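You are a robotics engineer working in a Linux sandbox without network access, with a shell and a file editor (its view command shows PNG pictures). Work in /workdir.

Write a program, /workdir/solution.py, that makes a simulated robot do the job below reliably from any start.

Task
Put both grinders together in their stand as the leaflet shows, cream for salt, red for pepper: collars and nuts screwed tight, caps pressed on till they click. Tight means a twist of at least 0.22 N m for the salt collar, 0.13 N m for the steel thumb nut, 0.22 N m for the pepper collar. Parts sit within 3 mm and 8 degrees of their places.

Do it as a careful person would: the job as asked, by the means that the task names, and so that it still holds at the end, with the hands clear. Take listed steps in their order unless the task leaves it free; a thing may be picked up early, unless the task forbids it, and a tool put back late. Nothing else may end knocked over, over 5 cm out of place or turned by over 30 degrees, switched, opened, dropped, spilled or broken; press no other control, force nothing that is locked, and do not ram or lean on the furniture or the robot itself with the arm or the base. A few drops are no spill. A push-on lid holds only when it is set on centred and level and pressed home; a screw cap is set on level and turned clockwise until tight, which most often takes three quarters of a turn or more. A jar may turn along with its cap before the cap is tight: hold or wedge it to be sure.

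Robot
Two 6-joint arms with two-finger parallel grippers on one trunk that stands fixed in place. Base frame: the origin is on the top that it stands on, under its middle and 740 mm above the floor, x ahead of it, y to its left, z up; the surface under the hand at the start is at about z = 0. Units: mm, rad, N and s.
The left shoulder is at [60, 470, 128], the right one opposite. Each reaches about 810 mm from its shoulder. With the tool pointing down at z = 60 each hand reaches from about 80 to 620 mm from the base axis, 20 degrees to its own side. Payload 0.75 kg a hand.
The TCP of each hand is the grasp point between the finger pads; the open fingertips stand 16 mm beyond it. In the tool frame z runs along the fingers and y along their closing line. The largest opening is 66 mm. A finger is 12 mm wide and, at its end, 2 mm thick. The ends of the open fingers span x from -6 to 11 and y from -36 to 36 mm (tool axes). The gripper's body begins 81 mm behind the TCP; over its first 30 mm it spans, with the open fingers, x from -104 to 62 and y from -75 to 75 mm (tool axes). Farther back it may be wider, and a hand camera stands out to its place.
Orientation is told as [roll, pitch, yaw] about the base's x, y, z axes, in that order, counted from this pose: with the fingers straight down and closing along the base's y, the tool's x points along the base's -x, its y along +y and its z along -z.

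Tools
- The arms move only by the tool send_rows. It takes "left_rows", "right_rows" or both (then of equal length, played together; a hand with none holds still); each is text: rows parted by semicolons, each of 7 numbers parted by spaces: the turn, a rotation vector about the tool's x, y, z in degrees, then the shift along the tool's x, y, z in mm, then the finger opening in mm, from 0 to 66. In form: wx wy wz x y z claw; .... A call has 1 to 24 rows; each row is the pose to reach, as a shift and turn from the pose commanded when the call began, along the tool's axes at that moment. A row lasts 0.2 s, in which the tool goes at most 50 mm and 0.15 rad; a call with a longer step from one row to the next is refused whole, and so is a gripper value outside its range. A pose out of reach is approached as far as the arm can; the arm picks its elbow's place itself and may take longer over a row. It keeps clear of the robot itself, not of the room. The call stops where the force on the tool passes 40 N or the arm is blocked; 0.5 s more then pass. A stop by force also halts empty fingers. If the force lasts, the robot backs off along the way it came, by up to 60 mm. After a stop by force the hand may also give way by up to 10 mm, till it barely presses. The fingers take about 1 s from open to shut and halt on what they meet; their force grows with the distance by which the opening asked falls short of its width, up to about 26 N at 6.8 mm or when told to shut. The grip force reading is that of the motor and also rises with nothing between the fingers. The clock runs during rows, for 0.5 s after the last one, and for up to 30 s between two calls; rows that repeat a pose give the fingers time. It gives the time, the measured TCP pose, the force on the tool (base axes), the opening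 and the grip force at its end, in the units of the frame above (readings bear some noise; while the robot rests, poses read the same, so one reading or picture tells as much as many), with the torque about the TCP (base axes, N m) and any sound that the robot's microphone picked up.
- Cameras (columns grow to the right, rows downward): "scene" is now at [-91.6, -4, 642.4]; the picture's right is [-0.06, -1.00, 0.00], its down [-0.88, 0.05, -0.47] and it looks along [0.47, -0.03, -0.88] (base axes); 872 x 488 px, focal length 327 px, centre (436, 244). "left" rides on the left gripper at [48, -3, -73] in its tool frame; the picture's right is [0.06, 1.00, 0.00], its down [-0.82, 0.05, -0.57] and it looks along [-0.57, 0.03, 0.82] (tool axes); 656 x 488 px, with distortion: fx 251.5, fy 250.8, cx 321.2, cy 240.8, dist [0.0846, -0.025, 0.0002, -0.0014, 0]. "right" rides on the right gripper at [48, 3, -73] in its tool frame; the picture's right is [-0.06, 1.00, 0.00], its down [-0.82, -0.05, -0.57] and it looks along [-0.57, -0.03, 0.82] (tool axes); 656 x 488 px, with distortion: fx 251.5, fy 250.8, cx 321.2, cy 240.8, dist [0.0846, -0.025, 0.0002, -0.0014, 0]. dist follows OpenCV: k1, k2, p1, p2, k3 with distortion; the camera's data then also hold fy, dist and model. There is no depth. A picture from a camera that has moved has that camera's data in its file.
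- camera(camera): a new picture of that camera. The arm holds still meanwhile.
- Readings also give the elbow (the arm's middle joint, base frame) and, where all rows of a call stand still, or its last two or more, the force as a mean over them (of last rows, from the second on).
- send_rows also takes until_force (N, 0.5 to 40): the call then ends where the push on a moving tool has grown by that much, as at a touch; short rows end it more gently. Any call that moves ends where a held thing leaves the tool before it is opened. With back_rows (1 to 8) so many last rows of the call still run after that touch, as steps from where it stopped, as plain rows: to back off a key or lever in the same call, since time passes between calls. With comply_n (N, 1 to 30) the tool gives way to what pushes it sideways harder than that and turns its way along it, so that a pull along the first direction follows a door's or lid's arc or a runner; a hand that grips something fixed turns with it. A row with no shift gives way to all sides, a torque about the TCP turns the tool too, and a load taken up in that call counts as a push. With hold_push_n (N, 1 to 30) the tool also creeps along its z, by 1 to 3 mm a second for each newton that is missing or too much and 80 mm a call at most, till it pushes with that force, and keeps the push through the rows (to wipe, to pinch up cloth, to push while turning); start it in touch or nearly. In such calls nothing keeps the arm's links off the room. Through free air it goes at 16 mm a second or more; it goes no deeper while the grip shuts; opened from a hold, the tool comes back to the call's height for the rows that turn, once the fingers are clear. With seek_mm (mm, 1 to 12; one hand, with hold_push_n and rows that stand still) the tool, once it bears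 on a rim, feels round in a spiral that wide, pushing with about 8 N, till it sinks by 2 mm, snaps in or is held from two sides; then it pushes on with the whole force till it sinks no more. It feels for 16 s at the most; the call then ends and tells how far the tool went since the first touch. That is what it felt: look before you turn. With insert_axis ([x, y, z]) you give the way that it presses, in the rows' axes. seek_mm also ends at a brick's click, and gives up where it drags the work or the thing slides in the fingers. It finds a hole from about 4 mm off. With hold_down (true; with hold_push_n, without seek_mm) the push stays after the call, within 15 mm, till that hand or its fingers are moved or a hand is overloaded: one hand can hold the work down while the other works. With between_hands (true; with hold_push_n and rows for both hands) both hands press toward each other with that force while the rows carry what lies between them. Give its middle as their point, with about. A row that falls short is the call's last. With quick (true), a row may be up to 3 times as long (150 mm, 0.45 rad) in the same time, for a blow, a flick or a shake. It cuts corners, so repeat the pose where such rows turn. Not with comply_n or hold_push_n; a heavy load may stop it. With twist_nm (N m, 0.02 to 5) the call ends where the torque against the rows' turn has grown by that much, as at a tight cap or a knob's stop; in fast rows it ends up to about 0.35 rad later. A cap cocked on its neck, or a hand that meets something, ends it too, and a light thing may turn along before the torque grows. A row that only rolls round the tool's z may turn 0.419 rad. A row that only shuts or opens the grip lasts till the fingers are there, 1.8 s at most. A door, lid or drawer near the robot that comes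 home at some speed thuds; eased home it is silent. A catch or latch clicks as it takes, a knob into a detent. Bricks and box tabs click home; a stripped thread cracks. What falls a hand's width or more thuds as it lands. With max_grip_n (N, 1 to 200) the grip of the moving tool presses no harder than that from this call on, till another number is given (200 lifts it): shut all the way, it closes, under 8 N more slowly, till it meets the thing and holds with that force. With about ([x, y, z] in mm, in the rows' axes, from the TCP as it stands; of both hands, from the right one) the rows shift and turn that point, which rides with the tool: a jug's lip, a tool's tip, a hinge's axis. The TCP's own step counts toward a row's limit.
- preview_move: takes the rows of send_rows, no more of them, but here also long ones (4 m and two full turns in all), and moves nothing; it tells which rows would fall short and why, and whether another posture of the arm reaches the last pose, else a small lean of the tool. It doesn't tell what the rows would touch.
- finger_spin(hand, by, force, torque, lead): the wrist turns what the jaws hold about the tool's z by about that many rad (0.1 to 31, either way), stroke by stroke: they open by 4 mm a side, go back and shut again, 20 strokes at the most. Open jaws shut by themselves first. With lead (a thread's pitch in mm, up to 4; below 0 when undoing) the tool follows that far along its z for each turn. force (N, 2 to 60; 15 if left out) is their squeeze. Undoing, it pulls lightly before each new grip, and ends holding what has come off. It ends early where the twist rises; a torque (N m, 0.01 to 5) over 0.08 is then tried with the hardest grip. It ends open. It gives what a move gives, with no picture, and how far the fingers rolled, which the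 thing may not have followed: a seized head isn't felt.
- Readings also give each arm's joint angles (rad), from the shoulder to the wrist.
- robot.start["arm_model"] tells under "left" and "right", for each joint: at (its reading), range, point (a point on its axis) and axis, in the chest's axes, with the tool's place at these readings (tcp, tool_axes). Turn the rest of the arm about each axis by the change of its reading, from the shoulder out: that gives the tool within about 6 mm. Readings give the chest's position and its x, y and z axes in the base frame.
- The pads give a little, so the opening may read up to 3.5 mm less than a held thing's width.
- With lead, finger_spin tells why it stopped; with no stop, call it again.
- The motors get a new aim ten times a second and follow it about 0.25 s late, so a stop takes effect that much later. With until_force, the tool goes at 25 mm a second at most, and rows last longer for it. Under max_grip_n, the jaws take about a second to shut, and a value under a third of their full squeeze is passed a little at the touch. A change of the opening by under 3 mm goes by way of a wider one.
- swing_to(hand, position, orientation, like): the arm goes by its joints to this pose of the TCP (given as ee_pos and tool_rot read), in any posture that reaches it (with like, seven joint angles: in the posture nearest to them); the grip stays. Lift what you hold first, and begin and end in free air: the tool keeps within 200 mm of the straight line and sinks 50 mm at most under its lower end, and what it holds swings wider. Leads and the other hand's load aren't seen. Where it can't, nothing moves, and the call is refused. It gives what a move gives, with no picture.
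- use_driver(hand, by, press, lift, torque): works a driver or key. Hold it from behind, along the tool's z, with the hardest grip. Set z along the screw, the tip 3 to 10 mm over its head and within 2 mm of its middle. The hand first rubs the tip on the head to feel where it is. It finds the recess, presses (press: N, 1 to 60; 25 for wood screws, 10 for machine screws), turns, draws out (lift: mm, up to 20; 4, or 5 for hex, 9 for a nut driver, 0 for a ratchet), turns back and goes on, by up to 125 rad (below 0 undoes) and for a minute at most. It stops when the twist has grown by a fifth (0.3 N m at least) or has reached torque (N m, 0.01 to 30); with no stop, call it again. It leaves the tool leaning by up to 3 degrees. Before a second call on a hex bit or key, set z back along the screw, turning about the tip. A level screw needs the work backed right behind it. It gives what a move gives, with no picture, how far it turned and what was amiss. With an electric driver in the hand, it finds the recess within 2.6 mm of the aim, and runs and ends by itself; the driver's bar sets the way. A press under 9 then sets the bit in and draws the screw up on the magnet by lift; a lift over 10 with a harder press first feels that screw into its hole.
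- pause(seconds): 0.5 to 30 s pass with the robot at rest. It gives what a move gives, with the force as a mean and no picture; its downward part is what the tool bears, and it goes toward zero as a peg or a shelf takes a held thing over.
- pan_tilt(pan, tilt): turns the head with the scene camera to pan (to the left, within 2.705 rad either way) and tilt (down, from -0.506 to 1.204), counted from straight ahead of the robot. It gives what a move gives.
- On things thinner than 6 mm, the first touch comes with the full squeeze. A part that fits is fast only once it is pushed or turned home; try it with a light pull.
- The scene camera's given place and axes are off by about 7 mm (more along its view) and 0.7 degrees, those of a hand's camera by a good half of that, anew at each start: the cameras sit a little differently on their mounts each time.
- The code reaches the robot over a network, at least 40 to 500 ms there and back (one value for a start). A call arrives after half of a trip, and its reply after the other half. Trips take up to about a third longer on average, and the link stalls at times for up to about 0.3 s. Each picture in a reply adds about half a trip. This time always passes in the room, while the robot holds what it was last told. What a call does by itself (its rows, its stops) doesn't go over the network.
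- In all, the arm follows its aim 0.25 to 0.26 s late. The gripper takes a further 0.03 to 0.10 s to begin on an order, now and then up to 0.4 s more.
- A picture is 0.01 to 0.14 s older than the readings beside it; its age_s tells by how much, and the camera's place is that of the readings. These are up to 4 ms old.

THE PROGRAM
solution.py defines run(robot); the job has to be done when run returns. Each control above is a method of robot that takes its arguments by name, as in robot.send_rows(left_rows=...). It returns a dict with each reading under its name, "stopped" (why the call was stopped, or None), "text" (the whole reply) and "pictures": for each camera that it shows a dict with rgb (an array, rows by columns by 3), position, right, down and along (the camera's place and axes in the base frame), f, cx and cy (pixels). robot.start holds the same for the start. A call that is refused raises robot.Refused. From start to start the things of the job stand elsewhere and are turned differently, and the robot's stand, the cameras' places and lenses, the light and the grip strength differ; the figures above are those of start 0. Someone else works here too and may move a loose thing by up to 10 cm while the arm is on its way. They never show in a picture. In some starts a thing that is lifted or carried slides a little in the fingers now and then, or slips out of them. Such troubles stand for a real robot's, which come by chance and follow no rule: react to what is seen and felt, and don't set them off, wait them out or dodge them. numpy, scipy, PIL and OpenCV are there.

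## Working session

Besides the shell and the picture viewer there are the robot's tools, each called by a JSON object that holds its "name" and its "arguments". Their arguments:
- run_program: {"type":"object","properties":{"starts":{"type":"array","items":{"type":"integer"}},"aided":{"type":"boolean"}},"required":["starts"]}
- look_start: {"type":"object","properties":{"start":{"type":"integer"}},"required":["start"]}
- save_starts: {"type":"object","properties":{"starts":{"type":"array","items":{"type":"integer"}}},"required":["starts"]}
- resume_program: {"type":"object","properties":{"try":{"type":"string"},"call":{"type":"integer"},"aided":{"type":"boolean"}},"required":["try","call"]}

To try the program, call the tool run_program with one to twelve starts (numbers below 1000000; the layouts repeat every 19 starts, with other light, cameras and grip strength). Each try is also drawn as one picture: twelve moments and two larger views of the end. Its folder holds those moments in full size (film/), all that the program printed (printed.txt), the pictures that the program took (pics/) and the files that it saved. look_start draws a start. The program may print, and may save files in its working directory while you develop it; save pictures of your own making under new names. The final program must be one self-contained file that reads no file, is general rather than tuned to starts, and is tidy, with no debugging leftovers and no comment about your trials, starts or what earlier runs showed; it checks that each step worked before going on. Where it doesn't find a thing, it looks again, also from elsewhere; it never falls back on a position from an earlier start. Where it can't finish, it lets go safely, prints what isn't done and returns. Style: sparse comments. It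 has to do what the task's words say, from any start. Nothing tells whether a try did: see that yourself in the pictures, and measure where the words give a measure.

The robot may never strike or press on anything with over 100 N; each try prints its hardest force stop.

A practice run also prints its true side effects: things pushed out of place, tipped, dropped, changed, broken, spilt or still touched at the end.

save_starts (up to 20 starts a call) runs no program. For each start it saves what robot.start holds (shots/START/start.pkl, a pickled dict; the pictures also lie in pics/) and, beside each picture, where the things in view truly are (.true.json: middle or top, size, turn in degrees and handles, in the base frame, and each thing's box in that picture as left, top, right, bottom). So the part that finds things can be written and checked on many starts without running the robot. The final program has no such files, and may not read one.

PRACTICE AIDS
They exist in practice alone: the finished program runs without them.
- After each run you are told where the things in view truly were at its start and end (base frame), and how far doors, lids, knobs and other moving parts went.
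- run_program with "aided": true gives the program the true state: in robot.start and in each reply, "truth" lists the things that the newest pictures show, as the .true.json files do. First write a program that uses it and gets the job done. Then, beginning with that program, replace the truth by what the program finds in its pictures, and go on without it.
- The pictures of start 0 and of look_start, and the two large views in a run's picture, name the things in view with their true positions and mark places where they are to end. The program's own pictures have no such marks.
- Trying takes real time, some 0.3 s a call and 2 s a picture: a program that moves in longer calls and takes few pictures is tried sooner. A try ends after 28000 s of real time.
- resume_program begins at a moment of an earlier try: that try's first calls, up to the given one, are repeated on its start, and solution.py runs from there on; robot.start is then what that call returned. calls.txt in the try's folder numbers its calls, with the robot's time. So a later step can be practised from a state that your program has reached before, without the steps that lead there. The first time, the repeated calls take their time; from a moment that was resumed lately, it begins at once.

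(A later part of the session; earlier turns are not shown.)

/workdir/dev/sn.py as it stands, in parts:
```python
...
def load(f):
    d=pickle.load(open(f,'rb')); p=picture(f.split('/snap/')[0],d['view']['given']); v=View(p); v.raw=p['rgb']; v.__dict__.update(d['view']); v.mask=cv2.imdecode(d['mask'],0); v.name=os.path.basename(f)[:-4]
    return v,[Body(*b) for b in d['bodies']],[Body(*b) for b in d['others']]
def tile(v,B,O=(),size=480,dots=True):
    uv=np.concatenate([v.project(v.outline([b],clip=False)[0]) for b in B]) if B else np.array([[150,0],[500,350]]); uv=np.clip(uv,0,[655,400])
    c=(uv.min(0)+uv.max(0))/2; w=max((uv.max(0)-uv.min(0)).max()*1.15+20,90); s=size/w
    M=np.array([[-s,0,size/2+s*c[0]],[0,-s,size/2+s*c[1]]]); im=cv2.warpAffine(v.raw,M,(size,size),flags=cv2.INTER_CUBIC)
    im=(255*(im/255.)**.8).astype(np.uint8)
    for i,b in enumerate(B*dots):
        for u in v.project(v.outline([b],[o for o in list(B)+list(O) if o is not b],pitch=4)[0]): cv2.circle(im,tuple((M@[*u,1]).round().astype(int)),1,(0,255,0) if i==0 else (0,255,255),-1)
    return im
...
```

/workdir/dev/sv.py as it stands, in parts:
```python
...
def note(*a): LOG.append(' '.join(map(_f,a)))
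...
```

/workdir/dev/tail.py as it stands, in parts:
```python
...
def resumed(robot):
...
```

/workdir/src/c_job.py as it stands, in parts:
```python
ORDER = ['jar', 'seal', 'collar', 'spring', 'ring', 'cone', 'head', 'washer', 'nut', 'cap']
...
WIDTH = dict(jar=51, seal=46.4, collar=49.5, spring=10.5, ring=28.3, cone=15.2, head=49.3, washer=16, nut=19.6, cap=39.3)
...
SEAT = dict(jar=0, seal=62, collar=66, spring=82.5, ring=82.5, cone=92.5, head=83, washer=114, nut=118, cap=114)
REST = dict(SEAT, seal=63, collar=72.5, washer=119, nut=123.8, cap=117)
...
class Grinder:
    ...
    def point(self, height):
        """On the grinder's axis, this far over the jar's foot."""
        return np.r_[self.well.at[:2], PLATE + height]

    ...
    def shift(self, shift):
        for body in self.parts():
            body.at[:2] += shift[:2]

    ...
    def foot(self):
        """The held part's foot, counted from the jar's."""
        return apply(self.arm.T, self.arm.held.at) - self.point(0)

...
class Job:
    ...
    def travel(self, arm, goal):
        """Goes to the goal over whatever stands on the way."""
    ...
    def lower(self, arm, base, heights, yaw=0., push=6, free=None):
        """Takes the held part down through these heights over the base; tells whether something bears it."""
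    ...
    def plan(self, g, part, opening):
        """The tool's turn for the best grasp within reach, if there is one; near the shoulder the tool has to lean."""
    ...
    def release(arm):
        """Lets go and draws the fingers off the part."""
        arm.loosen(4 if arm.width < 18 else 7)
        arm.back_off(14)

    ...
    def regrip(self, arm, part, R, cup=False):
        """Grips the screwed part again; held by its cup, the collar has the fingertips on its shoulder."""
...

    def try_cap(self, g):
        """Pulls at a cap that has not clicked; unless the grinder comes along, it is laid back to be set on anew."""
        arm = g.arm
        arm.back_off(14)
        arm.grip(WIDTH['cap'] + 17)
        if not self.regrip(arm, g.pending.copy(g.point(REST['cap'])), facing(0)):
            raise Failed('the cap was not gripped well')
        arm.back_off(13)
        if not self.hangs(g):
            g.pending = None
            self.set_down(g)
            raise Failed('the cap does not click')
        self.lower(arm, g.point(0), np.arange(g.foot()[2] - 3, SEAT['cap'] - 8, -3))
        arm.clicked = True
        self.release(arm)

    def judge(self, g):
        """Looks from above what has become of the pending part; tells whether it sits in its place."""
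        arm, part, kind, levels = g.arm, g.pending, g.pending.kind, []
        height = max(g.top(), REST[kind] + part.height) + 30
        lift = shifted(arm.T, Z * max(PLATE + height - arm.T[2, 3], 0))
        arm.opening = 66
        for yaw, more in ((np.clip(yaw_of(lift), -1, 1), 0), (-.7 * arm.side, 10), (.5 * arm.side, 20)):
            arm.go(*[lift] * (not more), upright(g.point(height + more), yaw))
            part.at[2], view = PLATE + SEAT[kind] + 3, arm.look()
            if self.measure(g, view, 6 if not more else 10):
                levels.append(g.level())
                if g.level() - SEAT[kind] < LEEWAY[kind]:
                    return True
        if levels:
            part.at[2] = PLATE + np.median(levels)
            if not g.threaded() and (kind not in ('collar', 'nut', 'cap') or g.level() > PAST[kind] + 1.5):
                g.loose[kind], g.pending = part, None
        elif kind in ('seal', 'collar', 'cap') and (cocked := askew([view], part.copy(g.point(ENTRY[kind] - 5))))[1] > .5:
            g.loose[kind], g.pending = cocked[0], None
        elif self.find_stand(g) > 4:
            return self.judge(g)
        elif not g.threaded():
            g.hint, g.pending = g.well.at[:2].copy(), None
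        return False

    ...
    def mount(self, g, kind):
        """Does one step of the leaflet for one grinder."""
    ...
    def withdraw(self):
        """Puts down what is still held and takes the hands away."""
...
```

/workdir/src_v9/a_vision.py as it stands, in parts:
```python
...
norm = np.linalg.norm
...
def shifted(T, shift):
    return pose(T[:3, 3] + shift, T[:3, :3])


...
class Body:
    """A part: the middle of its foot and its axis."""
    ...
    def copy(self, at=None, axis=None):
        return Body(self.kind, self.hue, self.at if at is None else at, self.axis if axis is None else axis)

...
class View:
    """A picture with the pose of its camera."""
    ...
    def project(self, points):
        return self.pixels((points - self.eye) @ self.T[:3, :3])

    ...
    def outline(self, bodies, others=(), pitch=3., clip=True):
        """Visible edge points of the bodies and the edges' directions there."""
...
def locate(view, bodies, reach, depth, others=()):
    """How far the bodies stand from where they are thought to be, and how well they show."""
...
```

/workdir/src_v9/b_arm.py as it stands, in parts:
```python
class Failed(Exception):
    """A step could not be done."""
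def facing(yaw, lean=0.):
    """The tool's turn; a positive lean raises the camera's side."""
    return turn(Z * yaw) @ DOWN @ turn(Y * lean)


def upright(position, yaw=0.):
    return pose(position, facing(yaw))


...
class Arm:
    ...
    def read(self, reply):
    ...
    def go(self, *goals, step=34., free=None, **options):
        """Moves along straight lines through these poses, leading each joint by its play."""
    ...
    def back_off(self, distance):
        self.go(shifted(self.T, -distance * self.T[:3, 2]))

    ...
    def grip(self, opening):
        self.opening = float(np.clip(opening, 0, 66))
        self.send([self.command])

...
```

View /workdir/pics/a.png

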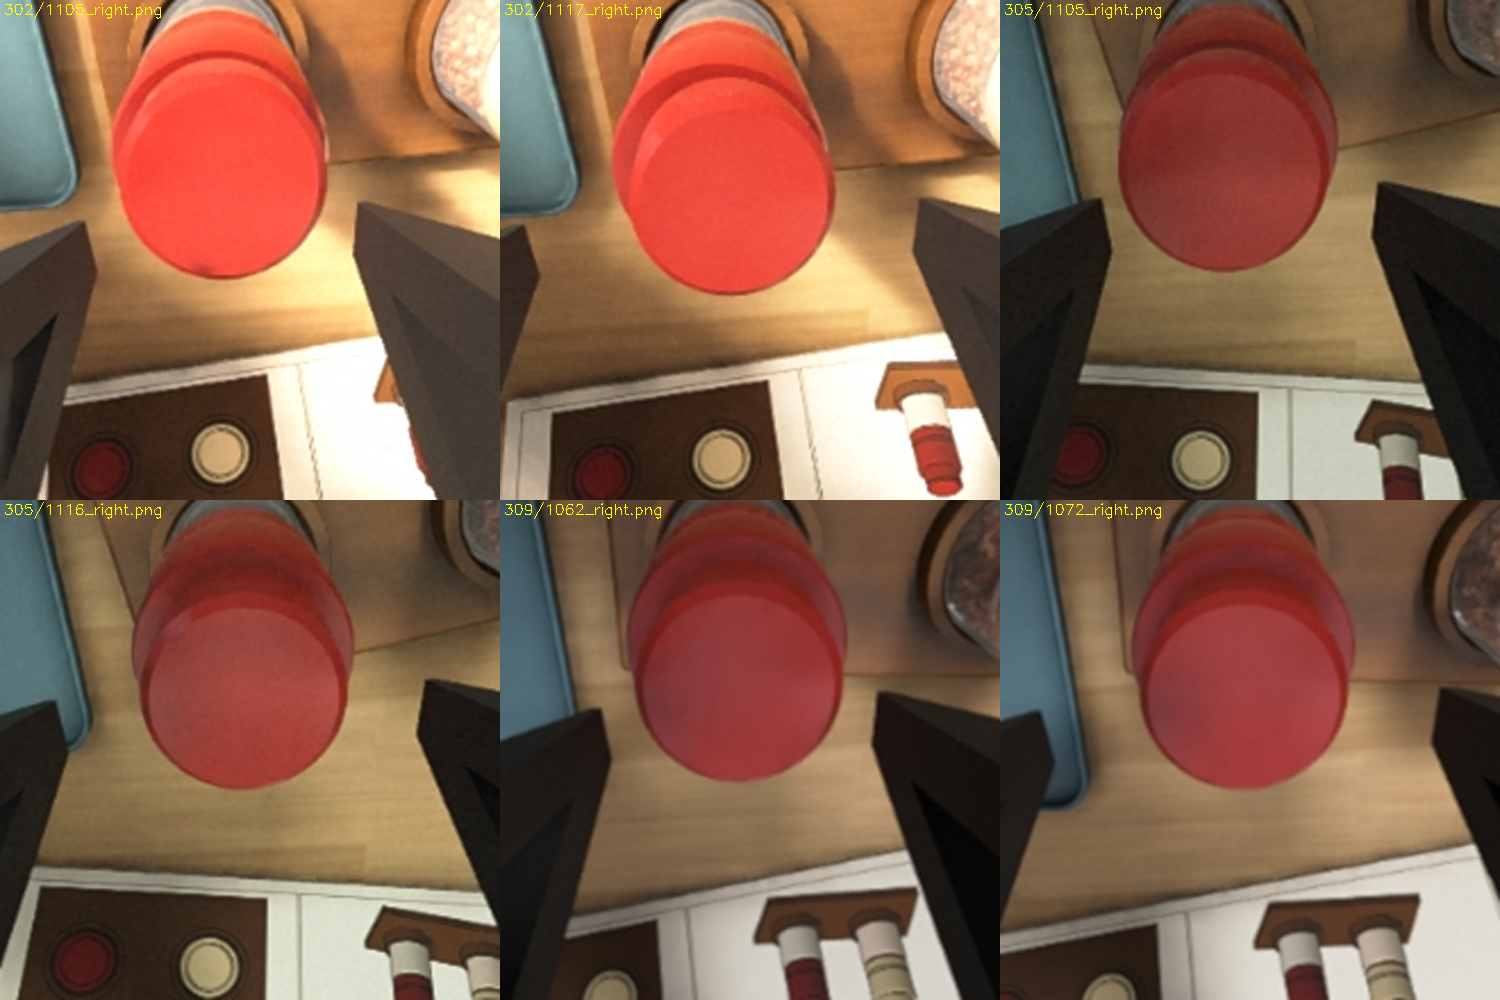

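```bash
cd /workdir; ls dev; cat dev/snaps.py 2>/dev/null | head -40; grep -n "class View" -A45 src/a_vision.py; grep -n "^def match" -A22 src/a_vision.py; ls runs/034_start218/pics/*.png | xargs -n1 basename | tr '\n' ' '; grep -n camera runs/034_start218/calls.txt | tail -42 | cut -c1-80 | tr '\n' ';'
```

```text
ba.py
ba2.py
build.sh
ck.py
e1.py
e2.py
e3.py
ed.py
el.py
fe.py
final.sh
final_v10.py
final_v9.py
fing.py
fing2.py
fl.py
fm.py
fm2.py
fric.py
geo.py
gm.py
gm2.py
gm3.py
hit.py
kin.py
kin2.py
lib0.py
lift.py
lint.py
mounts.py
ms.py
neg.py
nk.py
nk2.py
pk.py
pk2.py
pk3.py
poses0.pkl
poses1.pkl
poses2.pkl
raw.py
rch.py
res.sh
resume.txt
rib.py
s1.py
sheet.py
side.py
sn.py
sp.py
sp2.py
sp3.py
st.py
stiff.py
sv.py
t1.py
t2.py
tail.py
tl.py
tr.py
tv.py
v0.py
w1.py
x1.py
x10.py
x11.py
x12.py
x13.py
x2.py
x3.py
x4.py
x5.py
x6.py
x7.py
x8.py
x9.py
153:class View:
154-    """A picture with the pose of its camera."""
155-
156-    def __init__(self, picture):
157-        self.T = camera_pose(picture)
158-        self.given = self.T  # D
159-        self.focal = np.array([picture['f'], picture.get('fy', picture['f'])])
160-        self.centre = np.array([picture['cx'], picture['cy']])
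161-        self.lens = picture.get('dist', np.zeros(5))[:4]
162-        self.image = cv2.GaussianBlur(picture['rgb'], (0, 0), .6)
163-        self.mask = np.ones(self.image.shape[:2], np.uint8)
164-        self.mask[5:-5, 5:-5] = 0
165-        soft = cv2.GaussianBlur(picture['rgb'].astype(np.float32), (0, 0), 1.1)
166-        gx, gy = cv2.Sobel(soft, -1, 1, 0, scale=1 / 8), cv2.Sobel(soft, -1, 0, 1, scale=1 / 8)
167-        xx, yy, xy = (gx * gx).sum(2), (gy * gy).sum(2), (gx * gy).sum(2)
168-        self.grain = max(float(np.sqrt(np.median(xx + yy))), .6)
169-        # Direction of the edges as a doubled angle, its length saturating with contrast.
170-        self.flow = (np.dstack([xx - yy, 2 * xy]) / (xx + yy + (4 * self.grain) ** 2)[..., None] * 127 + 128).astype(np.uint8)
171-
172-    @property
173-    def eye(self):
174-        return self.T[:3, 3]
175-
176-    def pixels(self, local):
177-        z = np.maximum(local[..., 2], 1)
178-        x, y = local[..., 0] / z, local[..., 1] / z
179-        k1, k2, p1, p2 = self.lens
180-        rr = np.minimum(x * x + y * y, 2.8)
181-        bulge = 1 + rr * (k1 + rr * k2)
182-        return np.stack([x * bulge + 2 * p1 * x * y + p2 * (rr + 2 * x * x),
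183-                         y * bulge + 2 * p2 * x * y + p1 * (rr + 2 * y * y)], -1) * self.focal + self.centre
184-
185-    def project(self, points):
186-        return self.pixels((points - self.eye) @ self.T[:3, :3])
187-
188-    def shows(self, uv):
189-        uv = np.clip(uv, 0, np.array(self.mask.shape[::-1]) - 1).astype(int)
190-        return self.mask[uv[..., 1], uv[..., 0]] == 0
191-
192-    def sample(self, uv, image=None):
193-        """Values at a two-dimensional array of pixels."""
194-        image = self.image if image is None else image
195-        return cv2.remap(image, uv.astype(np.float32), None, cv2.INTER_LINEAR, borderMode=cv2.BORDER_REPLICATE).astype(np.float32)
196-
197-    def mask_fingers(self, mount, opening):
198-        cover = np.zeros_like(self.mask)
284:def match(views, bodies, shifts, others=(), pitch=4.):
285-    """Score, up to 1, of the bodies at each of these shifts."""
286-    total = sum(view.agreement(*view.outline(bodies, others, pitch, clip=False), shifts) for view in views)
287-    return total[0] / (np.maximum(total[1], .6 * total[1].max()) + 8)
288-
289-
290-def fit(views, bodies, spread, lean=1e-4, others=(), reaches=(3, 2, 2, 1.5, 1.5), start=np.zeros(3)):
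291-    """Moves the bodies as one onto the pictures' edges, starting from the shift `start`.
292-
293-    spread (mm, three values or a covariance) and lean (rad) tell how far they may be off.
294-    Returns the new bodies, the share of their outline that was found, and the information on the shift.
295-    """
296-    prior = np.eye(6) / lean ** 2
297-    prior[:3, :3] = np.linalg.inv(spread) if np.ndim(spread) == 2 else np.diag(1. / np.square(spread))
298-    pivot = bodies[0].middle
299-    state, found, H = np.r_[start, 0, 0, 0.], 0., np.zeros((6, 6))
300-
301-    def placed():
302-        T = moved(pose(pivot), state) @ pose(-pivot)
303-        return [body.carried(T) for body in bodies]
304-
305-    for reach in reaches:
306-        rows = []
1011_left.png 1023_left.png 1027_left.png 1029_left.png 1032_left.png 1041_left.png 1045_right.png 1049_right.png 1051_right.png 1054_right.png 1065_right.png 1085_right.png 1095_right.png 1099_right.png 1101_right.png 1104_right.png 1116_right.png 1120_left.png 1138_left.png 1168_left.png 1171_left.png 1174_left.png 1177_left.png 1180_left.png 1187_left.png 1196_left.png 1199_left.png 1202_left.png 1205_left.png 1208_left.png 1212_left.png 1215_left.png 1218_left.png 1221_left.png 1227_left.png 973_left.png 977_left.png 979_left.png 982_left.png 992_left.png 894:894 1034.2 s camera;913:913 1065.3 s camera;917:917 1069.7 s camera;921:921 1073.5 s camera;923:923 1076.6 s camera;926:926 1079.5 s camera;936:936 1087.8 s camera;955:955 1106.9 s camera;966:966 1122.2 s camera;970:970 1125.4 s camera;972:972 1129.0 s camera;975:975 1131.8 s camera;984:984 1139.3 s camera;988:988 1143.9 s camera;992:992 1147.8 s camera;994:994 1151.1 s camera;997:997 1153.6 s camera;1008:1008 1162.8 s camera;1027:1027 1181.7 s camera;1037:1037 1196.0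 s camera;1041:1041 1199.8 s camera;1043:1043 1203.6 s camera;1046:1046 1206.5 s camera;1058:1058 1216.2 s camera;1062:1062 1222.8 s camera;1079:1079 1239.4 s camera;1109:1109 1263.3 s camera;1112:1112 1265.3 s camera;1115:1115 1267.1 s camera;1118:1118 1268.8 s camera;1121:1121 1270.6 s camera;1128:1128 1283.7 s camera;1137:1137 1292.0 s camera;1140:1140 1296.0 s camera;1143:1143 1298.0 s camera;1146:1146 1299.8 s camera;1149:1149 1302.3 s camera;1152:1152 1304.3 s camera;1155:1155 1306.2 s camera;1158:1158 1340.6 s camera;1161:1161 1344.5 s camera;1167:1167 1349.1 s camera;
```

```bash
cd /workdir; cat dev/sn.py; cat > dev/hg.py <<'E'
import sys,glob,pickle,json
src=open('src/a_vision.py').read()+open('src/b_arm.py').read()+open('src/c_job.py').read()+open('dev/tail.py').read()
exec(src)
P={1106.8:'992_left',1181.7:'1065_right',1239.3:'1120_left'}
out=[]
for f in sorted(glob.glob('runs/034_start218/snap/*hangs_cap.pkl')):
    d=pickle.load(open(f,'rb')); t=float(f.split('/')[-1].split('_')[0])
    rgb=cv2.imread(f'runs/034_start218/pics/{P[t]}.png')[...,::-1].copy()
    j=json.load(open(f'runs/034_start218/pics/{P[t]}.json'))
    v=View(dict(rgb=rgb,position=[0,0,0],right=[1,0,0],down=[0,1,0],along=[0,0,1],f=250,cx=0,cy=0))
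    v.__dict__.update({k:x for k,x in d['view'].items()}); v.mask=cv2.imdecode(d['mask'],0)
    B=[Body(*b) for b in d['bodies']]; O=[Body(*b) for b in d['others']]
    held,guides=B[0],B[1:]
    sh={1106.8:[-2.1,-3.6,3.3],1181.7:[2.1,-3.5,-4.7],1239.3:[0,.8,-4.3]}[t]
    guides=[b.copy(b.at-sh) for b in guides]
    print(t,held.at,[ (b.kind,b.at) for b in guides],[b.kind for b in O])
    img=cv2.resize(rgb[40:340,170:470],None,fx=2,fy=2,interpolation=cv2.INTER_CUBIC)
    for rise,col in ((0,(0,255,0)),(13,(0,0,255))):
        G=[b.copy(b.at+Z*rise) for b in guides]
        for reach in (2,4,6):
            s,fo=locate(v,G,reach,0,[held]+O); print('  rise',rise,'reach',reach,s,round(fo,2))
        uv=v.outline(G,[held]+O,3)[0]
        uv=uv if uv.shape[-1]==2 else v.project(uv)
        for p in uv: cv2.circle(img,(int((p[0]-170)*2),int((p[1]-40)*2)),1,col,-1)
    out.append(img)
cv2.imwrite('pics/a.png',np.hstack(out)[...,::-1])
E
python3 dev/hg.py
```

```text
import sys,glob,json,os; sys.path.insert(0,'/workdir/dev'); os.chdir('/workdir')
from tv import *
_C={}
def picture(run,given):
    if run not in _C: _C[run]=[(f,json.load(open(f))) for f in sorted(glob.glob(run+'/pics/*.json')) if 'true' not in f]
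    f,j=min(_C[run],key=lambda x:norm(np.array(x[1]['position'])-given[:3,3])+100*norm(np.array(x[1]['along'])-given[:3,2]))
    return dict(j,rgb=cv2.imread(f[:-5]+'.png')[...,::-1].copy())
def load(f):
    d=pickle.load(open(f,'rb')); p=picture(f.split('/snap/')[0],d['view']['given']); v=View(p); v.raw=p['rgb']; v.__dict__.update(d['view']); v.mask=cv2.imdecode(d['mask'],0); v.name=os.path.basename(f)[:-4]
    return v,[Body(*b) for b in d['bodies']],[Body(*b) for b in d['others']]
def tile(v,B,O=(),size=480,dots=True):
    uv=np.concatenate([v.project(v.outline([b],clip=False)[0]) for b in B]) if B else np.array([[150,0],[500,350]]); uv=np.clip(uv,0,[655,400])
    c=(uv.min(0)+uv.max(0))/2; w=max((uv.max(0)-uv.min(0)).max()*1.15+20,90); s=size/w
    M=np.array([[-s,0,size/2+s*c[0]],[0,-s,size/2+s*c[1]]]); im=cv2.warpAffine(v.raw,M,(size,size),flags=cv2.INTER_CUBIC)
    im=(255*(im/255.)**.8).astype(np.uint8)
    for i,b in enumerate(B*dots):
        for u in v.project(v.outline([b],[o for o in list(B)+list(O) if o is not b],pitch=4)[0]): cv2.circle(im,tuple((M@[*u,1]).round().astype(int)),1,(0,255,0) if i==0 else (0,255,255),-1)
    return im
if __name__=='__main__':
    run=glob.glob(f'runs/{sys.argv[1]}*')[0]; F=sorted({f for p in sys.argv[2].split(',') for f in glob.glob(f'{run}/snap/*{p}*.pkl')})
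    if len(sys.argv)>3: F=F[slice(*[int(x) if x else None for x in sys.argv[3].split(':')])]
    L=[load(f) for f in F[:20]]; cols=4 if len(L)<=12 else 5
    sheet([tile(*x,size=1600//cols,dots='nodots' not in sys.argv) for x in L],'pics/a.png',cols,[x[0].name for x in L]); print(len(F))
1106.8 [213.9  53.4 140.5] [('collar', array([213.7,  53.4,  78.0])), ('head', array([213.7,  53.4,  95.0]))] ['well', 'jar', 'seal', 'spring', 'ring', 'cone', 'washer', 'nut', 'cap', 'well', 'jar', 'seal', 'collar', 'spring', 'ring', 'cone', 'head', 'washer', 'nut', 'cap']
  rise 0 reach 2 [-1.7 -2.4 -0.0] 0.3
  rise 0 reach 4 [-4.0 -0.9  0.0] 0.31
  rise 0 reach 6 [-4.0 -0.9  0.0] 0.31
  rise 13 reach 2 [-0.6 -1.7  0.0] 0.27
  rise 13 reach 4 [-0.7 -1.8  0.1] 0.28
  rise 13 reach 6 [-0.7 -1.8  0.1] 0.28
1181.7 [206.1 -51.1 140.1] [('collar', array([205.9, -50.6,  78.0])), ('head', array([205.9, -50.6,  95.0]))] ['well', 'jar', 'seal', 'collar', 'spring', 'ring', 'cone', 'head', 'washer', 'nut', 'cap', 'well', 'jar', 'seal', 'spring', 'ring', 'cone', 'washer', 'nut', 'cap']
  rise 0 reach 2 [-1.9 -2.2  0.0] 0.23
  rise 0 reach 4 [ 0.4 -3.9 -0.0] 0.28
  rise 0 reach 6 [ 0.9 -5.4 -0.0] 0.26
  rise 13 reach 2 [-1.6 -2.0 -0.0] 0.25
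  rise 13 reach 4 [ 3.1 -4.3  0.0] 0.39
  rise 13 reach 6 [ 3.1 -4.3  0.0] 0.39
1239.3 [212.7  49.5 139.5] [('collar', array([213.1,  48.8,  78.0])), ('head', array([213.1,  48.8,  95.0]))] ['well', 'jar', 'seal', 'spring', 'ring', 'cone', 'washer', 'nut', 'cap', 'well', 'jar', 'seal', 'collar', 'spring', 'ring', 'cone', 'head', 'washer', 'nut', 'cap']
  rise 0 reach 2 [-1.0  0.5  0.0] 0.31
  rise 0 reach 4 [-3.1  1.5 -0.0] 0.32
  rise 0 reach 6 [-3.1  1.5 -0.0] 0.32
  rise 13 reach 2 [-0.8  0.6 -0.0] 0.34
  rise 13 reach 4 [-0.8  0.6 -0.0] 0.34
  rise 13 reach 6 [-0.8  0.6 -0.0] 0.34
```

View /workdir/pics/a.png

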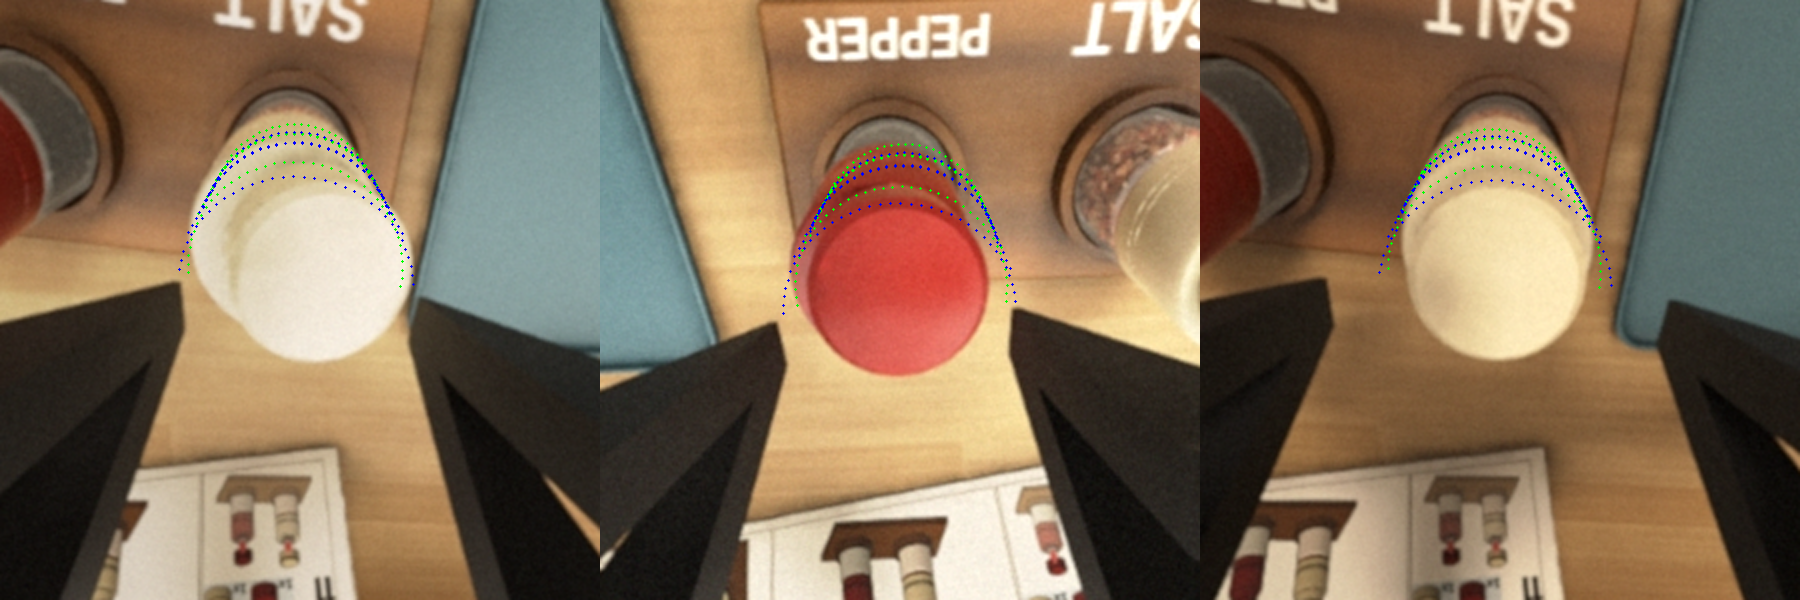

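```bash
cd /workdir; cat > dev/hg.py <<'E'
from sn import *
out=[]
for f in sorted(glob.glob('runs/034_start218/snap/*hangs_cap.pkl')):
    v,B,O=load(f); t=float(f.split('/')[-1].split('_')[0])
    held,guides=B[0],B[1:]
    O=[o for o in O if o.kind!='cap' or norm((o.at-held.at)[:2])>30]
    sh={1106.8:[-2.1,-3.6,3.3],1181.7:[2.1,-3.5,-4.7],1239.3:[0,.8,-4.3]}[t]
    guides=[b.copy(b.at-sh) for b in guides]
    own=[o for o in O if norm((o.at-held.at)[:2])<30 and o.kind!='well']; rest=[o for o in O if o not in own]
    print(t,held.at,[ (b.kind,b.at) for b in guides])
    for rise in (0,13):
        G=[b.copy(b.at+Z*rise) for b in guides]; W=[b.copy(b.at+Z*rise) for b in own]
        for reach in (2,4,6):
            s,fo=locate(v,G,reach,0,[held]+rest+W); print('  rise',rise,'reach',reach,s,round(fo,2))
        out.append(tile(v,[held]+G,rest+W,500))
cv2.imwrite('pics/a.png',np.vstack([np.hstack(out[::2]),np.hstack(out[1::2])])[...,::-1])
E
PYTHONPATH=dev python3 dev/hg.py; grep -n "def measure" -A26 src/c_job.py; sed -n 555,578p src/c_job.py; sed -n 92,112p src/b_arm.py
```

```text
583:    def measure(self, g, view, depth):
584-        """Looks for the pending part within this depth of its level and notes that; tells whether it shows."""
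585-        part, guides = g.pending, g.guides()
586-        others = self.bodies(*guides, part)
587-        shifts = grid(span(5.6, .8), span(5.6, .8), span(depth, .8))
588-        scores = match([view], [part], shifts, others + guides) + match([view], guides, shifts * [1, 1, 0], others + [part])
589-        best = shifts[np.argmax(scores - .002 * norm(shifts, axis=1))]
590-        seen, found, _ = fit([view], [part.copy(part.at + Z * best[2]), *guides], (3, 3, .3), others=others, start=best * [1, 1, 0])
591-        if found > .33:
592-            g.shift(seen[0].at - part.at)
593-        (seen,), score, _ = fit([view], seen[:1], (.4, .4, 3), .04, others=others + guides)
594-        note('measure', g.name, part.kind, seen.at - g.point(0), seen.axis, score, 'group', found, best, 'seat', SEAT[part.kind])  # D
595-        snap(view, [seen], 'measure_' + part.kind, g.stack)  # D
596-        faint = part.kind in ('jar', 'spring')
597-        if score < (.36 if faint else .4 if part.kind in TIGHTEN else .45) or seen.at[2] - PLATE < SEAT[part.kind] - (4 if faint else 2.2):
598-            return False
599-        part.at[2] = seen.at[2]
600-        g.levels.append(g.level())
601-        return True
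602-
603-    def screw(self, g, kind):
604-        """Turns the part down its thread and tightens it, pushing to keep the jar still; returns the last twist."""
605-        arm, stiff, last, low, wedge, twists = g.arm, False, False, 0, 0, []
606-        for stroke in range(STROKES[kind]):
607-            if stroke or arm.held is None:
608-                arm.loosen(7 if kind == 'nut' else 11)
609-                arm.roll(yaw_of(arm.T) - SWEEP, .41)
                arm.go(self.aim(arm, goal), free=WRIST)
            if not self.lower(arm, g.point(0), (entry - 3, entry - 7), free=SHOULDER):
                if g.foot()[2] > REST[kind] + 9:
                    arm.go(self.aim(arm, g.point(REST[kind] + 5)), until_force=14)
                if g.foot()[2] < REST[kind] + 10 and (kind != 'washer' or g.foot()[2] > REST[kind]):
                    depth = 4 if kind == 'washer' else 12
                    self.lower(arm, g.point(0), np.arange(min(g.foot()[2] - 3, REST[kind]), REST[kind] - depth, -3))
            note('peck', kind, g.foot(), 'rest', REST[kind])  # D
            if g.foot()[2] + min(arm.held.at[2] - TIP, 0) * (kind == 'seal') < PAST[kind]:
                break
            # The nut's thread begins so little under the shaft's tip that a catch on the tip is the better gauge.
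            if kind == 'nut' and arm.T[2, 3] < highest - 1.8 and g.foot()[2] < PAST[kind] + 3:
                break
            entry, caught, highest = min(g.foot()[2], ENTRY[kind]), True, max(highest, arm.T[2, 3])
        else:
            raise Failed(f'the {kind} does not go on')
        g.pending, g.levels = g.blank[kind].copy(g.point(REST[kind])), []
        if kind == 'cap' and not arm.clicked:
            arm.bear(15, 3)
        if kind == 'washer':
            # The fingers cannot open inside the head's rim, so the washer slides down the last of the shaft.
            for _ in range(3):
                low = g.crown().point(g.crown().height)[2] + 2.3 - apply(arm.T, Z * TIP)[2]
                note('   tips', apply(arm.T, Z * TIP)[2] - PLATE)  # D
        return q

    def read(self, reply):
        self.angles = np.array(reply[self.name + '_joint angles'])[self.JOINTS]
        R = Rotation.from_euler('xyz', reply[self.name + '_tool_rot']).as_matrix() @ DOWN
        self.q = self.joints(pose(reply[self.name + '_ee_pos'], R))
        self.width = reply[self.name + '_grip_width']
        self.force = np.array(reply[self.name + '_ft_force'])
        self.twist = -R[:, 2] @ reply[self.name + '_torque']
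        self.torque = np.array(reply[self.name + '_torque'])  # D
        self.stopped = reply.get('stopped') or ''
        self.clicked |= bool(re.search('heard:.*(snap|click)', reply.get('text', '')))

    def call(self, control, **arguments):
        try:
            self.read(control(**arguments))
        except self.robot.Refused as why:
            self.adrift = True
            raise Failed(f'a move of the {self.name} arm was refused: {why}')

    @propertyTraceback (most recent call last):
  File "/workdir/dev/hg.py", line 1, in <module>
    from sn import *
  File "/workdir/dev/sn.py", line 2, in <module>
    from tv import *
  File "/workdir/dev/tv.py", line 3, in <module>
    from a_vision import *
  File "/workdir/src/a_vision.py", line 9, in <module>
    import cv2
ModuleNotFoundError: No module named 'cv2'
```

View /workdir/pics/a.png

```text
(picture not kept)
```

```bash
cd /workdir; python3 dev/hg.py; grep -n "def look" -A16 src/b_arm.py; grep -n "def back_off" -A8 src/b_arm.py;  grep -n "def lower" -A18 src/c_job.py
```

```text
1106.8 [213.88  53.4  140.5 ] [('collar', array([213.71,  53.39,  78.02])), ('head', array([213.71,  53.39,  95.02]))]
  rise 0 reach 2 [-2.12 -2.95  0.04] 0.25
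  rise 0 reach 4 [-0.11 -4.73  0.08] 0.47
  rise 0 reach 6 [-0.05 -4.74  0.09] 0.48
  rise 13 reach 2 [-2.43 -2.86  0.04] 0.31
  rise 13 reach 4 [-3.05 -2.58  0.03] 0.29
  rise 13 reach 6 [-1.34 -5.22 -0.07] 0.32
1181.7 [206.11 -51.09 140.07] [('collar', array([205.93, -50.56,  77.95])), ('head', array([205.93, -50.56,  94.95]))]
  rise 0 reach 2 [ 1.19 -2.4   0.03] 0.31
  rise 0 reach 4 [ 1.51 -3.12 -0.02] 0.35
  rise 0 reach 6 [ 3.82 -4.11  0.06] 0.46
  rise 13 reach 2 [-1.15 -0.42 -0.04] 0.28
  rise 13 reach 4 [ 3.17 -4.05 -0.02] 0.29
  rise 13 reach 6 [ 3.68 -3.77 -0.09] 0.32
1239.3 [212.7   49.54 139.46] [('collar', array([213.05,  48.78,  77.98])), ('head', array([213.05,  48.78,  94.98]))]
  rise 0 reach 2 [-0.42  0.67 -0.07] 0.47
  rise 0 reach 4 [-0.43  0.68 -0.07] 0.47
  rise 0 reach 6 [-0.43  0.69 -0.07] 0.47
  rise 13 reach 2 [-0.19  0.73 -0.06] 0.51
  rise 13 reach 4 [-0.19  0.73 -0.07] 0.52
  rise 13 reach 6 [-0.19  0.73 -0.07] 0.51
121:    def look(self):
122-        view = View(self.robot.camera(camera=self.name)['pictures'][self.name])
123-        view.arm, view.q = self, self.q
124-        view.mask_fingers(self.mount, self.width)
125-        view.T = self.T @ self.mount
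126-        return view
127-
128-    def lag(self, q, way):
129-        return self.GIVE * self.moments(q) * [0, 1, 1, 1, 0, 0] - self.PLAY * way + self.bias
130-
131-    def send(self, commands, **options):
132-        """Plays joint commands as rows; tells whether they ran to their end."""
133-        for first in range(0, len(commands), 24):
134-            origin, rows = inverse(self.chain(self.command)[2]), []
135-            for self.command in commands[first:first + 24]:
136-                step = origin @ self.chain(self.command)[2]
137-                rows.append(' '.join(f'{v:.4f}' for v in (*np.degrees(turn_of(step[:3, :3])), *step[:3, 3], self.opening)))
231:    def back_off(self, distance):
232-        self.go(shifted(self.T, -distance * self.T[:3, 2]))
233-
234-    def relax(self):
235-        """Takes the load off and learns the command again."""
236-        self.swing(self.T, 0)
237-
238-    def take(self, part):
239-        self.held, self.span = part.carried(inverse(self.T)), self.width
307:    def lower(self, arm, base, heights, yaw=0., push=6, free=None):
308-        """Takes the held part down through these heights over the base; tells whether something bears it."""
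309-        for height in heights:
310-            arm.go(self.aim(arm, base + Z * height, yaw), free=free)
311-            foot = apply(arm.T, arm.held.at) - base
312-            note('   foot', foot, 'for', height, 'F', arm.force[2])  # D
313-            if arm.force[2] > push and foot[2] > height or foot[2] > height + 6:
314-                return True
315-        return False
316-
317-    # Picking up
318-
319-    def clearance(self, T, opening, part=None):
320-        """Least gap between the hand at this pose and the things round the part, the table or the leaflet."""
321-        corners = FINGER[[1, 2, 7, 0, 1]] + Y * (opening / 2 + 2)
322-        points = np.concatenate([np.linspace(a, b, 10) for a, b in zip(corners, corners[1:])])
323-        points, table = apply(T, np.r_[points, points * [1, -1, 1], PALM]), apply(T, PALM)[:, 2].min() - TRAY
324-        gaps = [np.maximum(norm((points - body.at)[:, :2], axis=1) - outer, points[:, 2] - body.at[2] - top).min()
325-                for body in self.bodies(part) + self.plate() for _, outer, _, top in body.tubes]
```

View /workdir/pics/a.png

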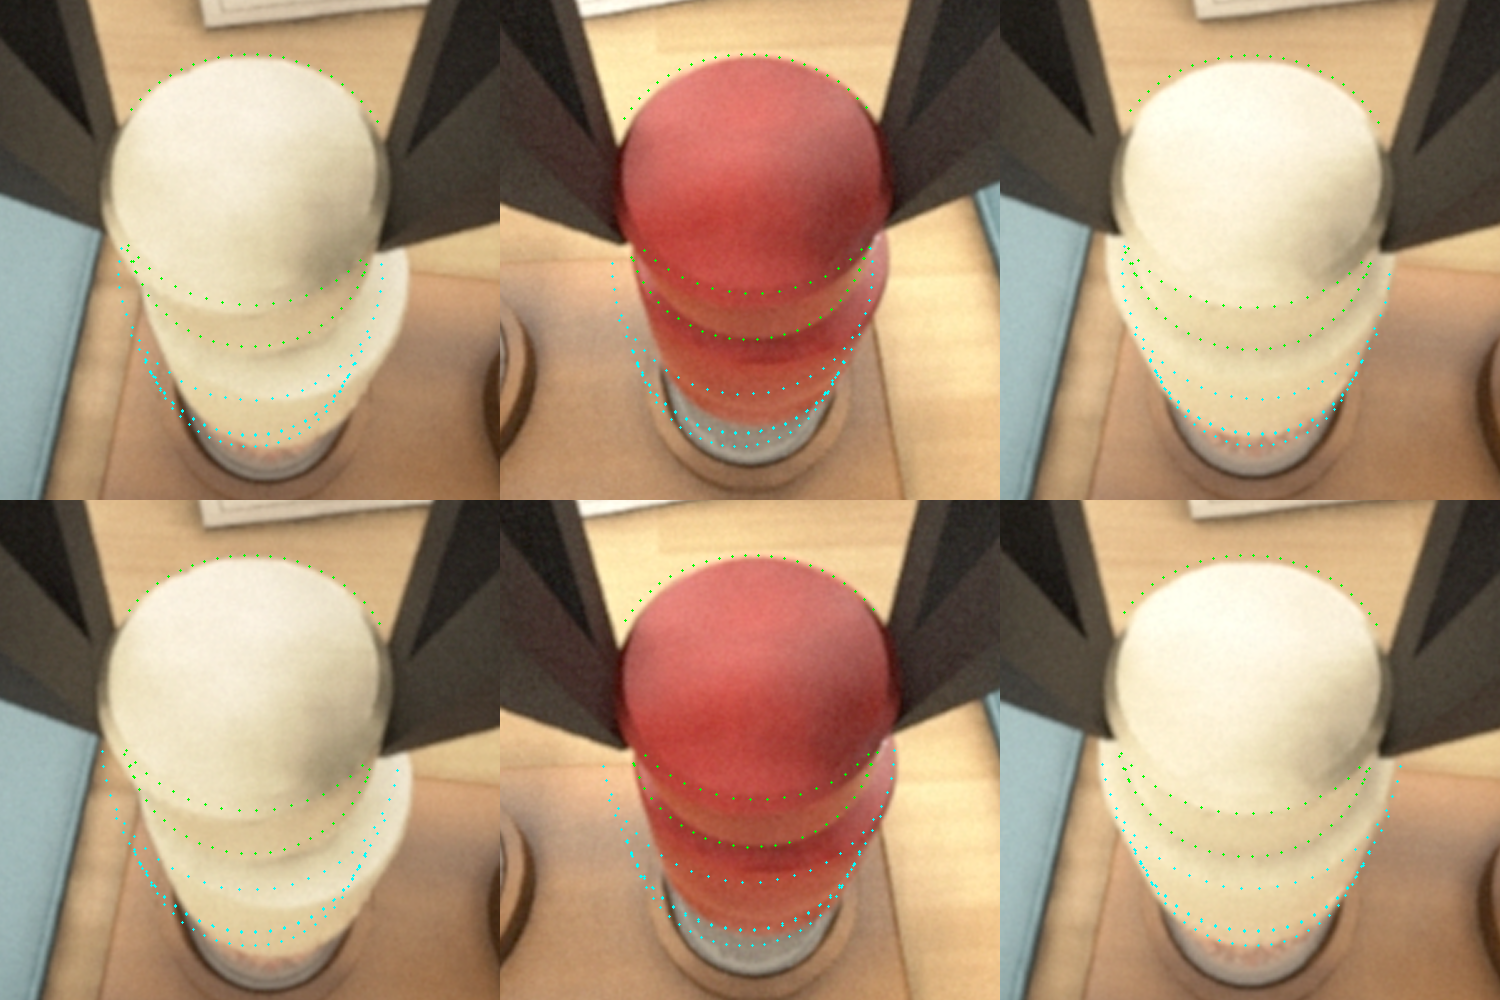

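```bash
cd /workdir; python3 - <<'E'
p='src/c_job.py'; s=open(p).read()
a=s.index("    def try_cap(self, g):"); b=s.index("    def judge(self, g):")
s=s[:a]+'''    def follows(self, g):
        """Whether the grinder goes along when the held part is moved a little to the side."""
        arm, start = g.arm, g.arm.T
        self.inspect(g, 7)
        stood = g.point(0)
        side = Y if stood[1] > start[1, 3] else -Y
        arm.go(shifted(start, 6 * side))
        self.inspect(g, 9)
        step, along = (arm.T - start)[:3, 3] @ side, g.point(0) - stood
        note('follows', step, along @ side, along)  # D
        g.shift(-along)
        arm.go(start)
        return along @ side > max(step / 2, 2)

    def try_cap(self, g):
        """Lifts a cap that has not clicked; unless the grinder comes along, it is laid back to be set on anew."""
        arm = g.arm
        arm.back_off(14)
        arm.grip(WIDTH['cap'] + 17)
        if not self.regrip(arm, g.pending.copy(g.point(REST['cap'])), facing(0)):
            raise Failed('the cap was not gripped well')
        arm.back_off(13)
        if not self.follows(g):
            g.pending = None
            self.set_down(g)
            raise Failed('the cap does not click')
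        self.lower(arm, g.point(0), np.arange(g.foot()[2] - 3, SEAT['cap'] - 8, -3))
        arm.clicked = True
        self.release(arm)

'''+s[b:]
open(p,'w').write(s)
E
grep -n "def shift" -A6 src/c_job.py; grep -n "def point" -A4 src/c_job.py; grep -n "def T" -B1 -A4 src/b_arm.py; grep -n "def in_hand" -A18 src/c_job.py
cat > dev/x14.py <<'E'
def run(robot):
    robot,job=resumed(robot)
    real=Job.inspect; plan={}
    def inspect(self,g,reach):
        f=real(self,g,reach)
        if reach<5 and plan.get('on'):
            d=plan['offs'].pop(0) if plan['offs'] else 0; g.shift(plan['dir']*d); note('LAB offset',d)
        return f
    Job.inspect=inspect
    rp=Job.press
    def press(self,g): plan['on']=False; return rp(self,g)
    Job.press=press
    sd=Job.set_down
    def set_down(self,g):
        if plan.get('deaf'): print('LAB would carry the grinder off'); raise SystemExit
        return sd(self,g)
    Job.set_down=set_down
    try:
        for g,d in zip(job.grinders,([.7,.7,0],[.3,-.95,0])):
            plan.update(on=True,deaf=False,offs=[4,4,3.5,3,2.5,2],dir=np.array(d))
            job.mount(g,'cap'); note('LAB mounted',g.name); plan.update(on=False,deaf=True)
            g.pending=g.stack.pop(); g.arm.clicked=False; g.levels=[]; note('LAB deaf')
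            job.travel(g.arm,upright(g.point(175))); job.mount(g,'cap'); note('LAB mounted again')
    except Failed as e: print('Stopped:',e); job.withdraw()
    except SystemExit: pass
    for g in job.grinders: print(g.name,ORDER[len(g.stack):])
E
dev/build.sh x14
```

```text
71:    def shift(self, shift):
72-        for body in self.parts():
73-            body.at[:2] += shift[:2]
74-
75-    def level(self):
76-        """Height of the pending part's foot over the jar's."""
77-        return self.pending.at[2] - PLATE
64:    def point(self, height):
65-        """On the grinder's axis, this far over the jar's foot."""
66-        return np.r_[self.well.at[:2], PLATE + height]
67-
68-    def top(self):
112-    @property
113:    def T(self):
114-        return self.true(self.q)
115-
116-    @property
117-    def lost(self):
475:    def in_hand(arm, view):
476-        """Notes how the held part has slid or tipped; of a small part only a clear slide can be told."""
477-        T = arm.T
478-        part, small = arm.held.carried(T), arm.held.radius < 12
479-        slides = grid([0], [0], np.r_[0, -6:-2:.5, 2.5:6.5:.5]) if small else grid(span(4, 1), [0], span(10, 1))
480-        cost = .02 * abs(slides[:, 0]) + (.02 if small else .008) * abs(slides[:, 2])
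481-        slides, options = slides @ T[:3, :3].T, []
482-        for tilt in span(.48, .08) if part.kind == 'seal' else [0]:
483-            tipped = part.copy(axis=turn(T[:3, 1] * tilt) @ part.axis)
484-            scores = match([view], [tipped], slides) - cost - .2 * abs(tilt)
485-            options.append((scores.max(), tipped.copy(part.at + slides[scores.argmax()])))
486-        part = max(options, key=lambda option: option[0])[1]
487-        (part,), _, _ = fit([view], [part], (.6, .6, .01 if small else .5), 1e-4 if small else .02)
488-        arm.held = part.carried(inverse(T))
489-
490-    def inspect(self, g, reach):
491-        """Measures the held part and the grinder in one picture; returns how well the grinder shows."""
492-        arm, guides, view = g.arm, g.guides(), g.arm.look()
493-        if arm.held.kind != 'spring':
```

```bash
cd /workdir; python3 - <<'E'
p='src/c_job.py'; s=open(p).read()
s=s.replace("""        self.inspect(g, 7)
        stood = g.point(0)
""","""        found, stood = self.inspect(g, 7), g.point(0)
""").replace("""        self.inspect(g, 9)
        step, along""","""        found = min(found, self.inspect(g, 9))
        step, along""").replace("return along @ side > max(step / 2, 2)","return found > .35 and along @ side > max(step / 2, 2)")
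open(p,'w').write(s)
E
grep -n "def follows" -A14 src/c_job.py; dev/build.sh x14
```

```text
761:    def follows(self, g):
762-        """Whether the grinder goes along when the held part is moved a little to the side."""
763-        arm, start = g.arm, g.arm.T
764-        found, stood = self.inspect(g, 7), g.point(0)
765-        side = Y if stood[1] > start[1, 3] else -Y
766-        arm.go(shifted(start, 6 * side))
767-        found = min(found, self.inspect(g, 9))
768-        step, along = (arm.T - start)[:3, 3] @ side, g.point(0) - stood
769-        note('follows', step, along @ side, along)  # D
770-        g.shift(-along)
771-        arm.go(start)
772-        return found > .35 and along @ side > max(step / 2, 2)
773-
774-    def try_cap(self, g):
775-        """Lifts a cap that has not clicked; unless the grinder comes along, it is laid back to be set on anew."""
```

{"name": "resume_program", "arguments": {"try": "029_start218", "call": 914}}

```text
start 218: the program ran to its end; ended at 1240 s after 175 calls; force stops 0; side effects: gr pepper cap is still touched; picture: runs/035_start218/film.png
truly, at the start (base frame, mm): grinder stand middle [200.0, -3.0, 15.0], turned -91.0 degrees; rock salt jar middle [250.0, 318.0, 43.0], turned -90.0 degrees; jar seal middle [155.0, 318.0, 13.0], turned -90.0 degrees; ring burr middle [140.0, 160.0, 11.0], turned -90.0 degrees; cone burr middle [102.0, 200.0, 11.0], turned -90.0 degrees; salt twist head middle [250.0, 162.0, 21.0], turned -90.0 degrees; nylon washer middle [65.0, 240.0, 13.0], turned -90.0 degrees; peppercorn jar middle [250.0, -358.0, 43.0], turned -90.0 degrees; jar seal middle [155.0, -358.0, 13.0], turned -90.0 degrees; ring burr middle [140.0, -200.0, 11.0], turned -90.0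 degrees; cone burr middle [102.0, -240.0, 11.0], turned -90.0 degrees; pepper twist head middle [250.0, -202.0, 21.0], turned -90.0 degrees; nylon washer middle [65.0, -280.0, 13.0], turned -90.0 degrees; salt collar middle [250.0, 240.0, 34.0], turned -90.0 degrees; steel thumb nut middle [65.0, 318.0, 10.0], turned -90.0 degrees; salt dust cap middle [165.0, 240.0, 15.0], turned -90.0 degrees
truly, at the end (base frame, mm): grinder stand middle [201.0, -5.0, 15.0], turned -92.0 degrees; rock salt jar middle [211.0, 47.0, 51.0], turned -158.0 degrees; jar seal middle [212.0, 47.0, 76.0], turned -145.0 degrees; salt twist head middle [211.0, 47.0, 112.0], turned -174.0 degrees; peppercorn jar middle [207.0, -58.0, 51.0], turned -176.0 degrees; jar seal middle [208.0, -58.0, 76.0], turned 138.0 degrees; pepper twist head middle [207.0, -57.0, 112.0], turned -26.0 degrees; nylon washer middle [207.0, -58.0, 128.0], turned -23.0 degrees; salt collar middle [211.0, 47.0, 108.0], turned 30.0 degrees; salt dust cap middle [211.0, 47.0, 137.0], turned -90.0 degrees; pepper collar middle [207.0, -58.0, 108.0], turned -11.0 degrees; steel thumb nut middle [207.0, -58.0, 135.0], turned -105.0 degrees; pepper dust cap middle [207.0, -57.0, 146.0], turned -83.0 degrees; salt parts tray middle [160.0, 240.0, 6.0], turned -90.0 degrees; pepper parts tray middle [160.0, -282.0, 6.0], turned -90.0 degrees; grinder leaflet middle [516.0, -99.0, 133.0], turned -78.0 degrees
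At the salt cap: the cap does not click.
LAB would carry the grinder off
salt []
pepper ['cap']
```

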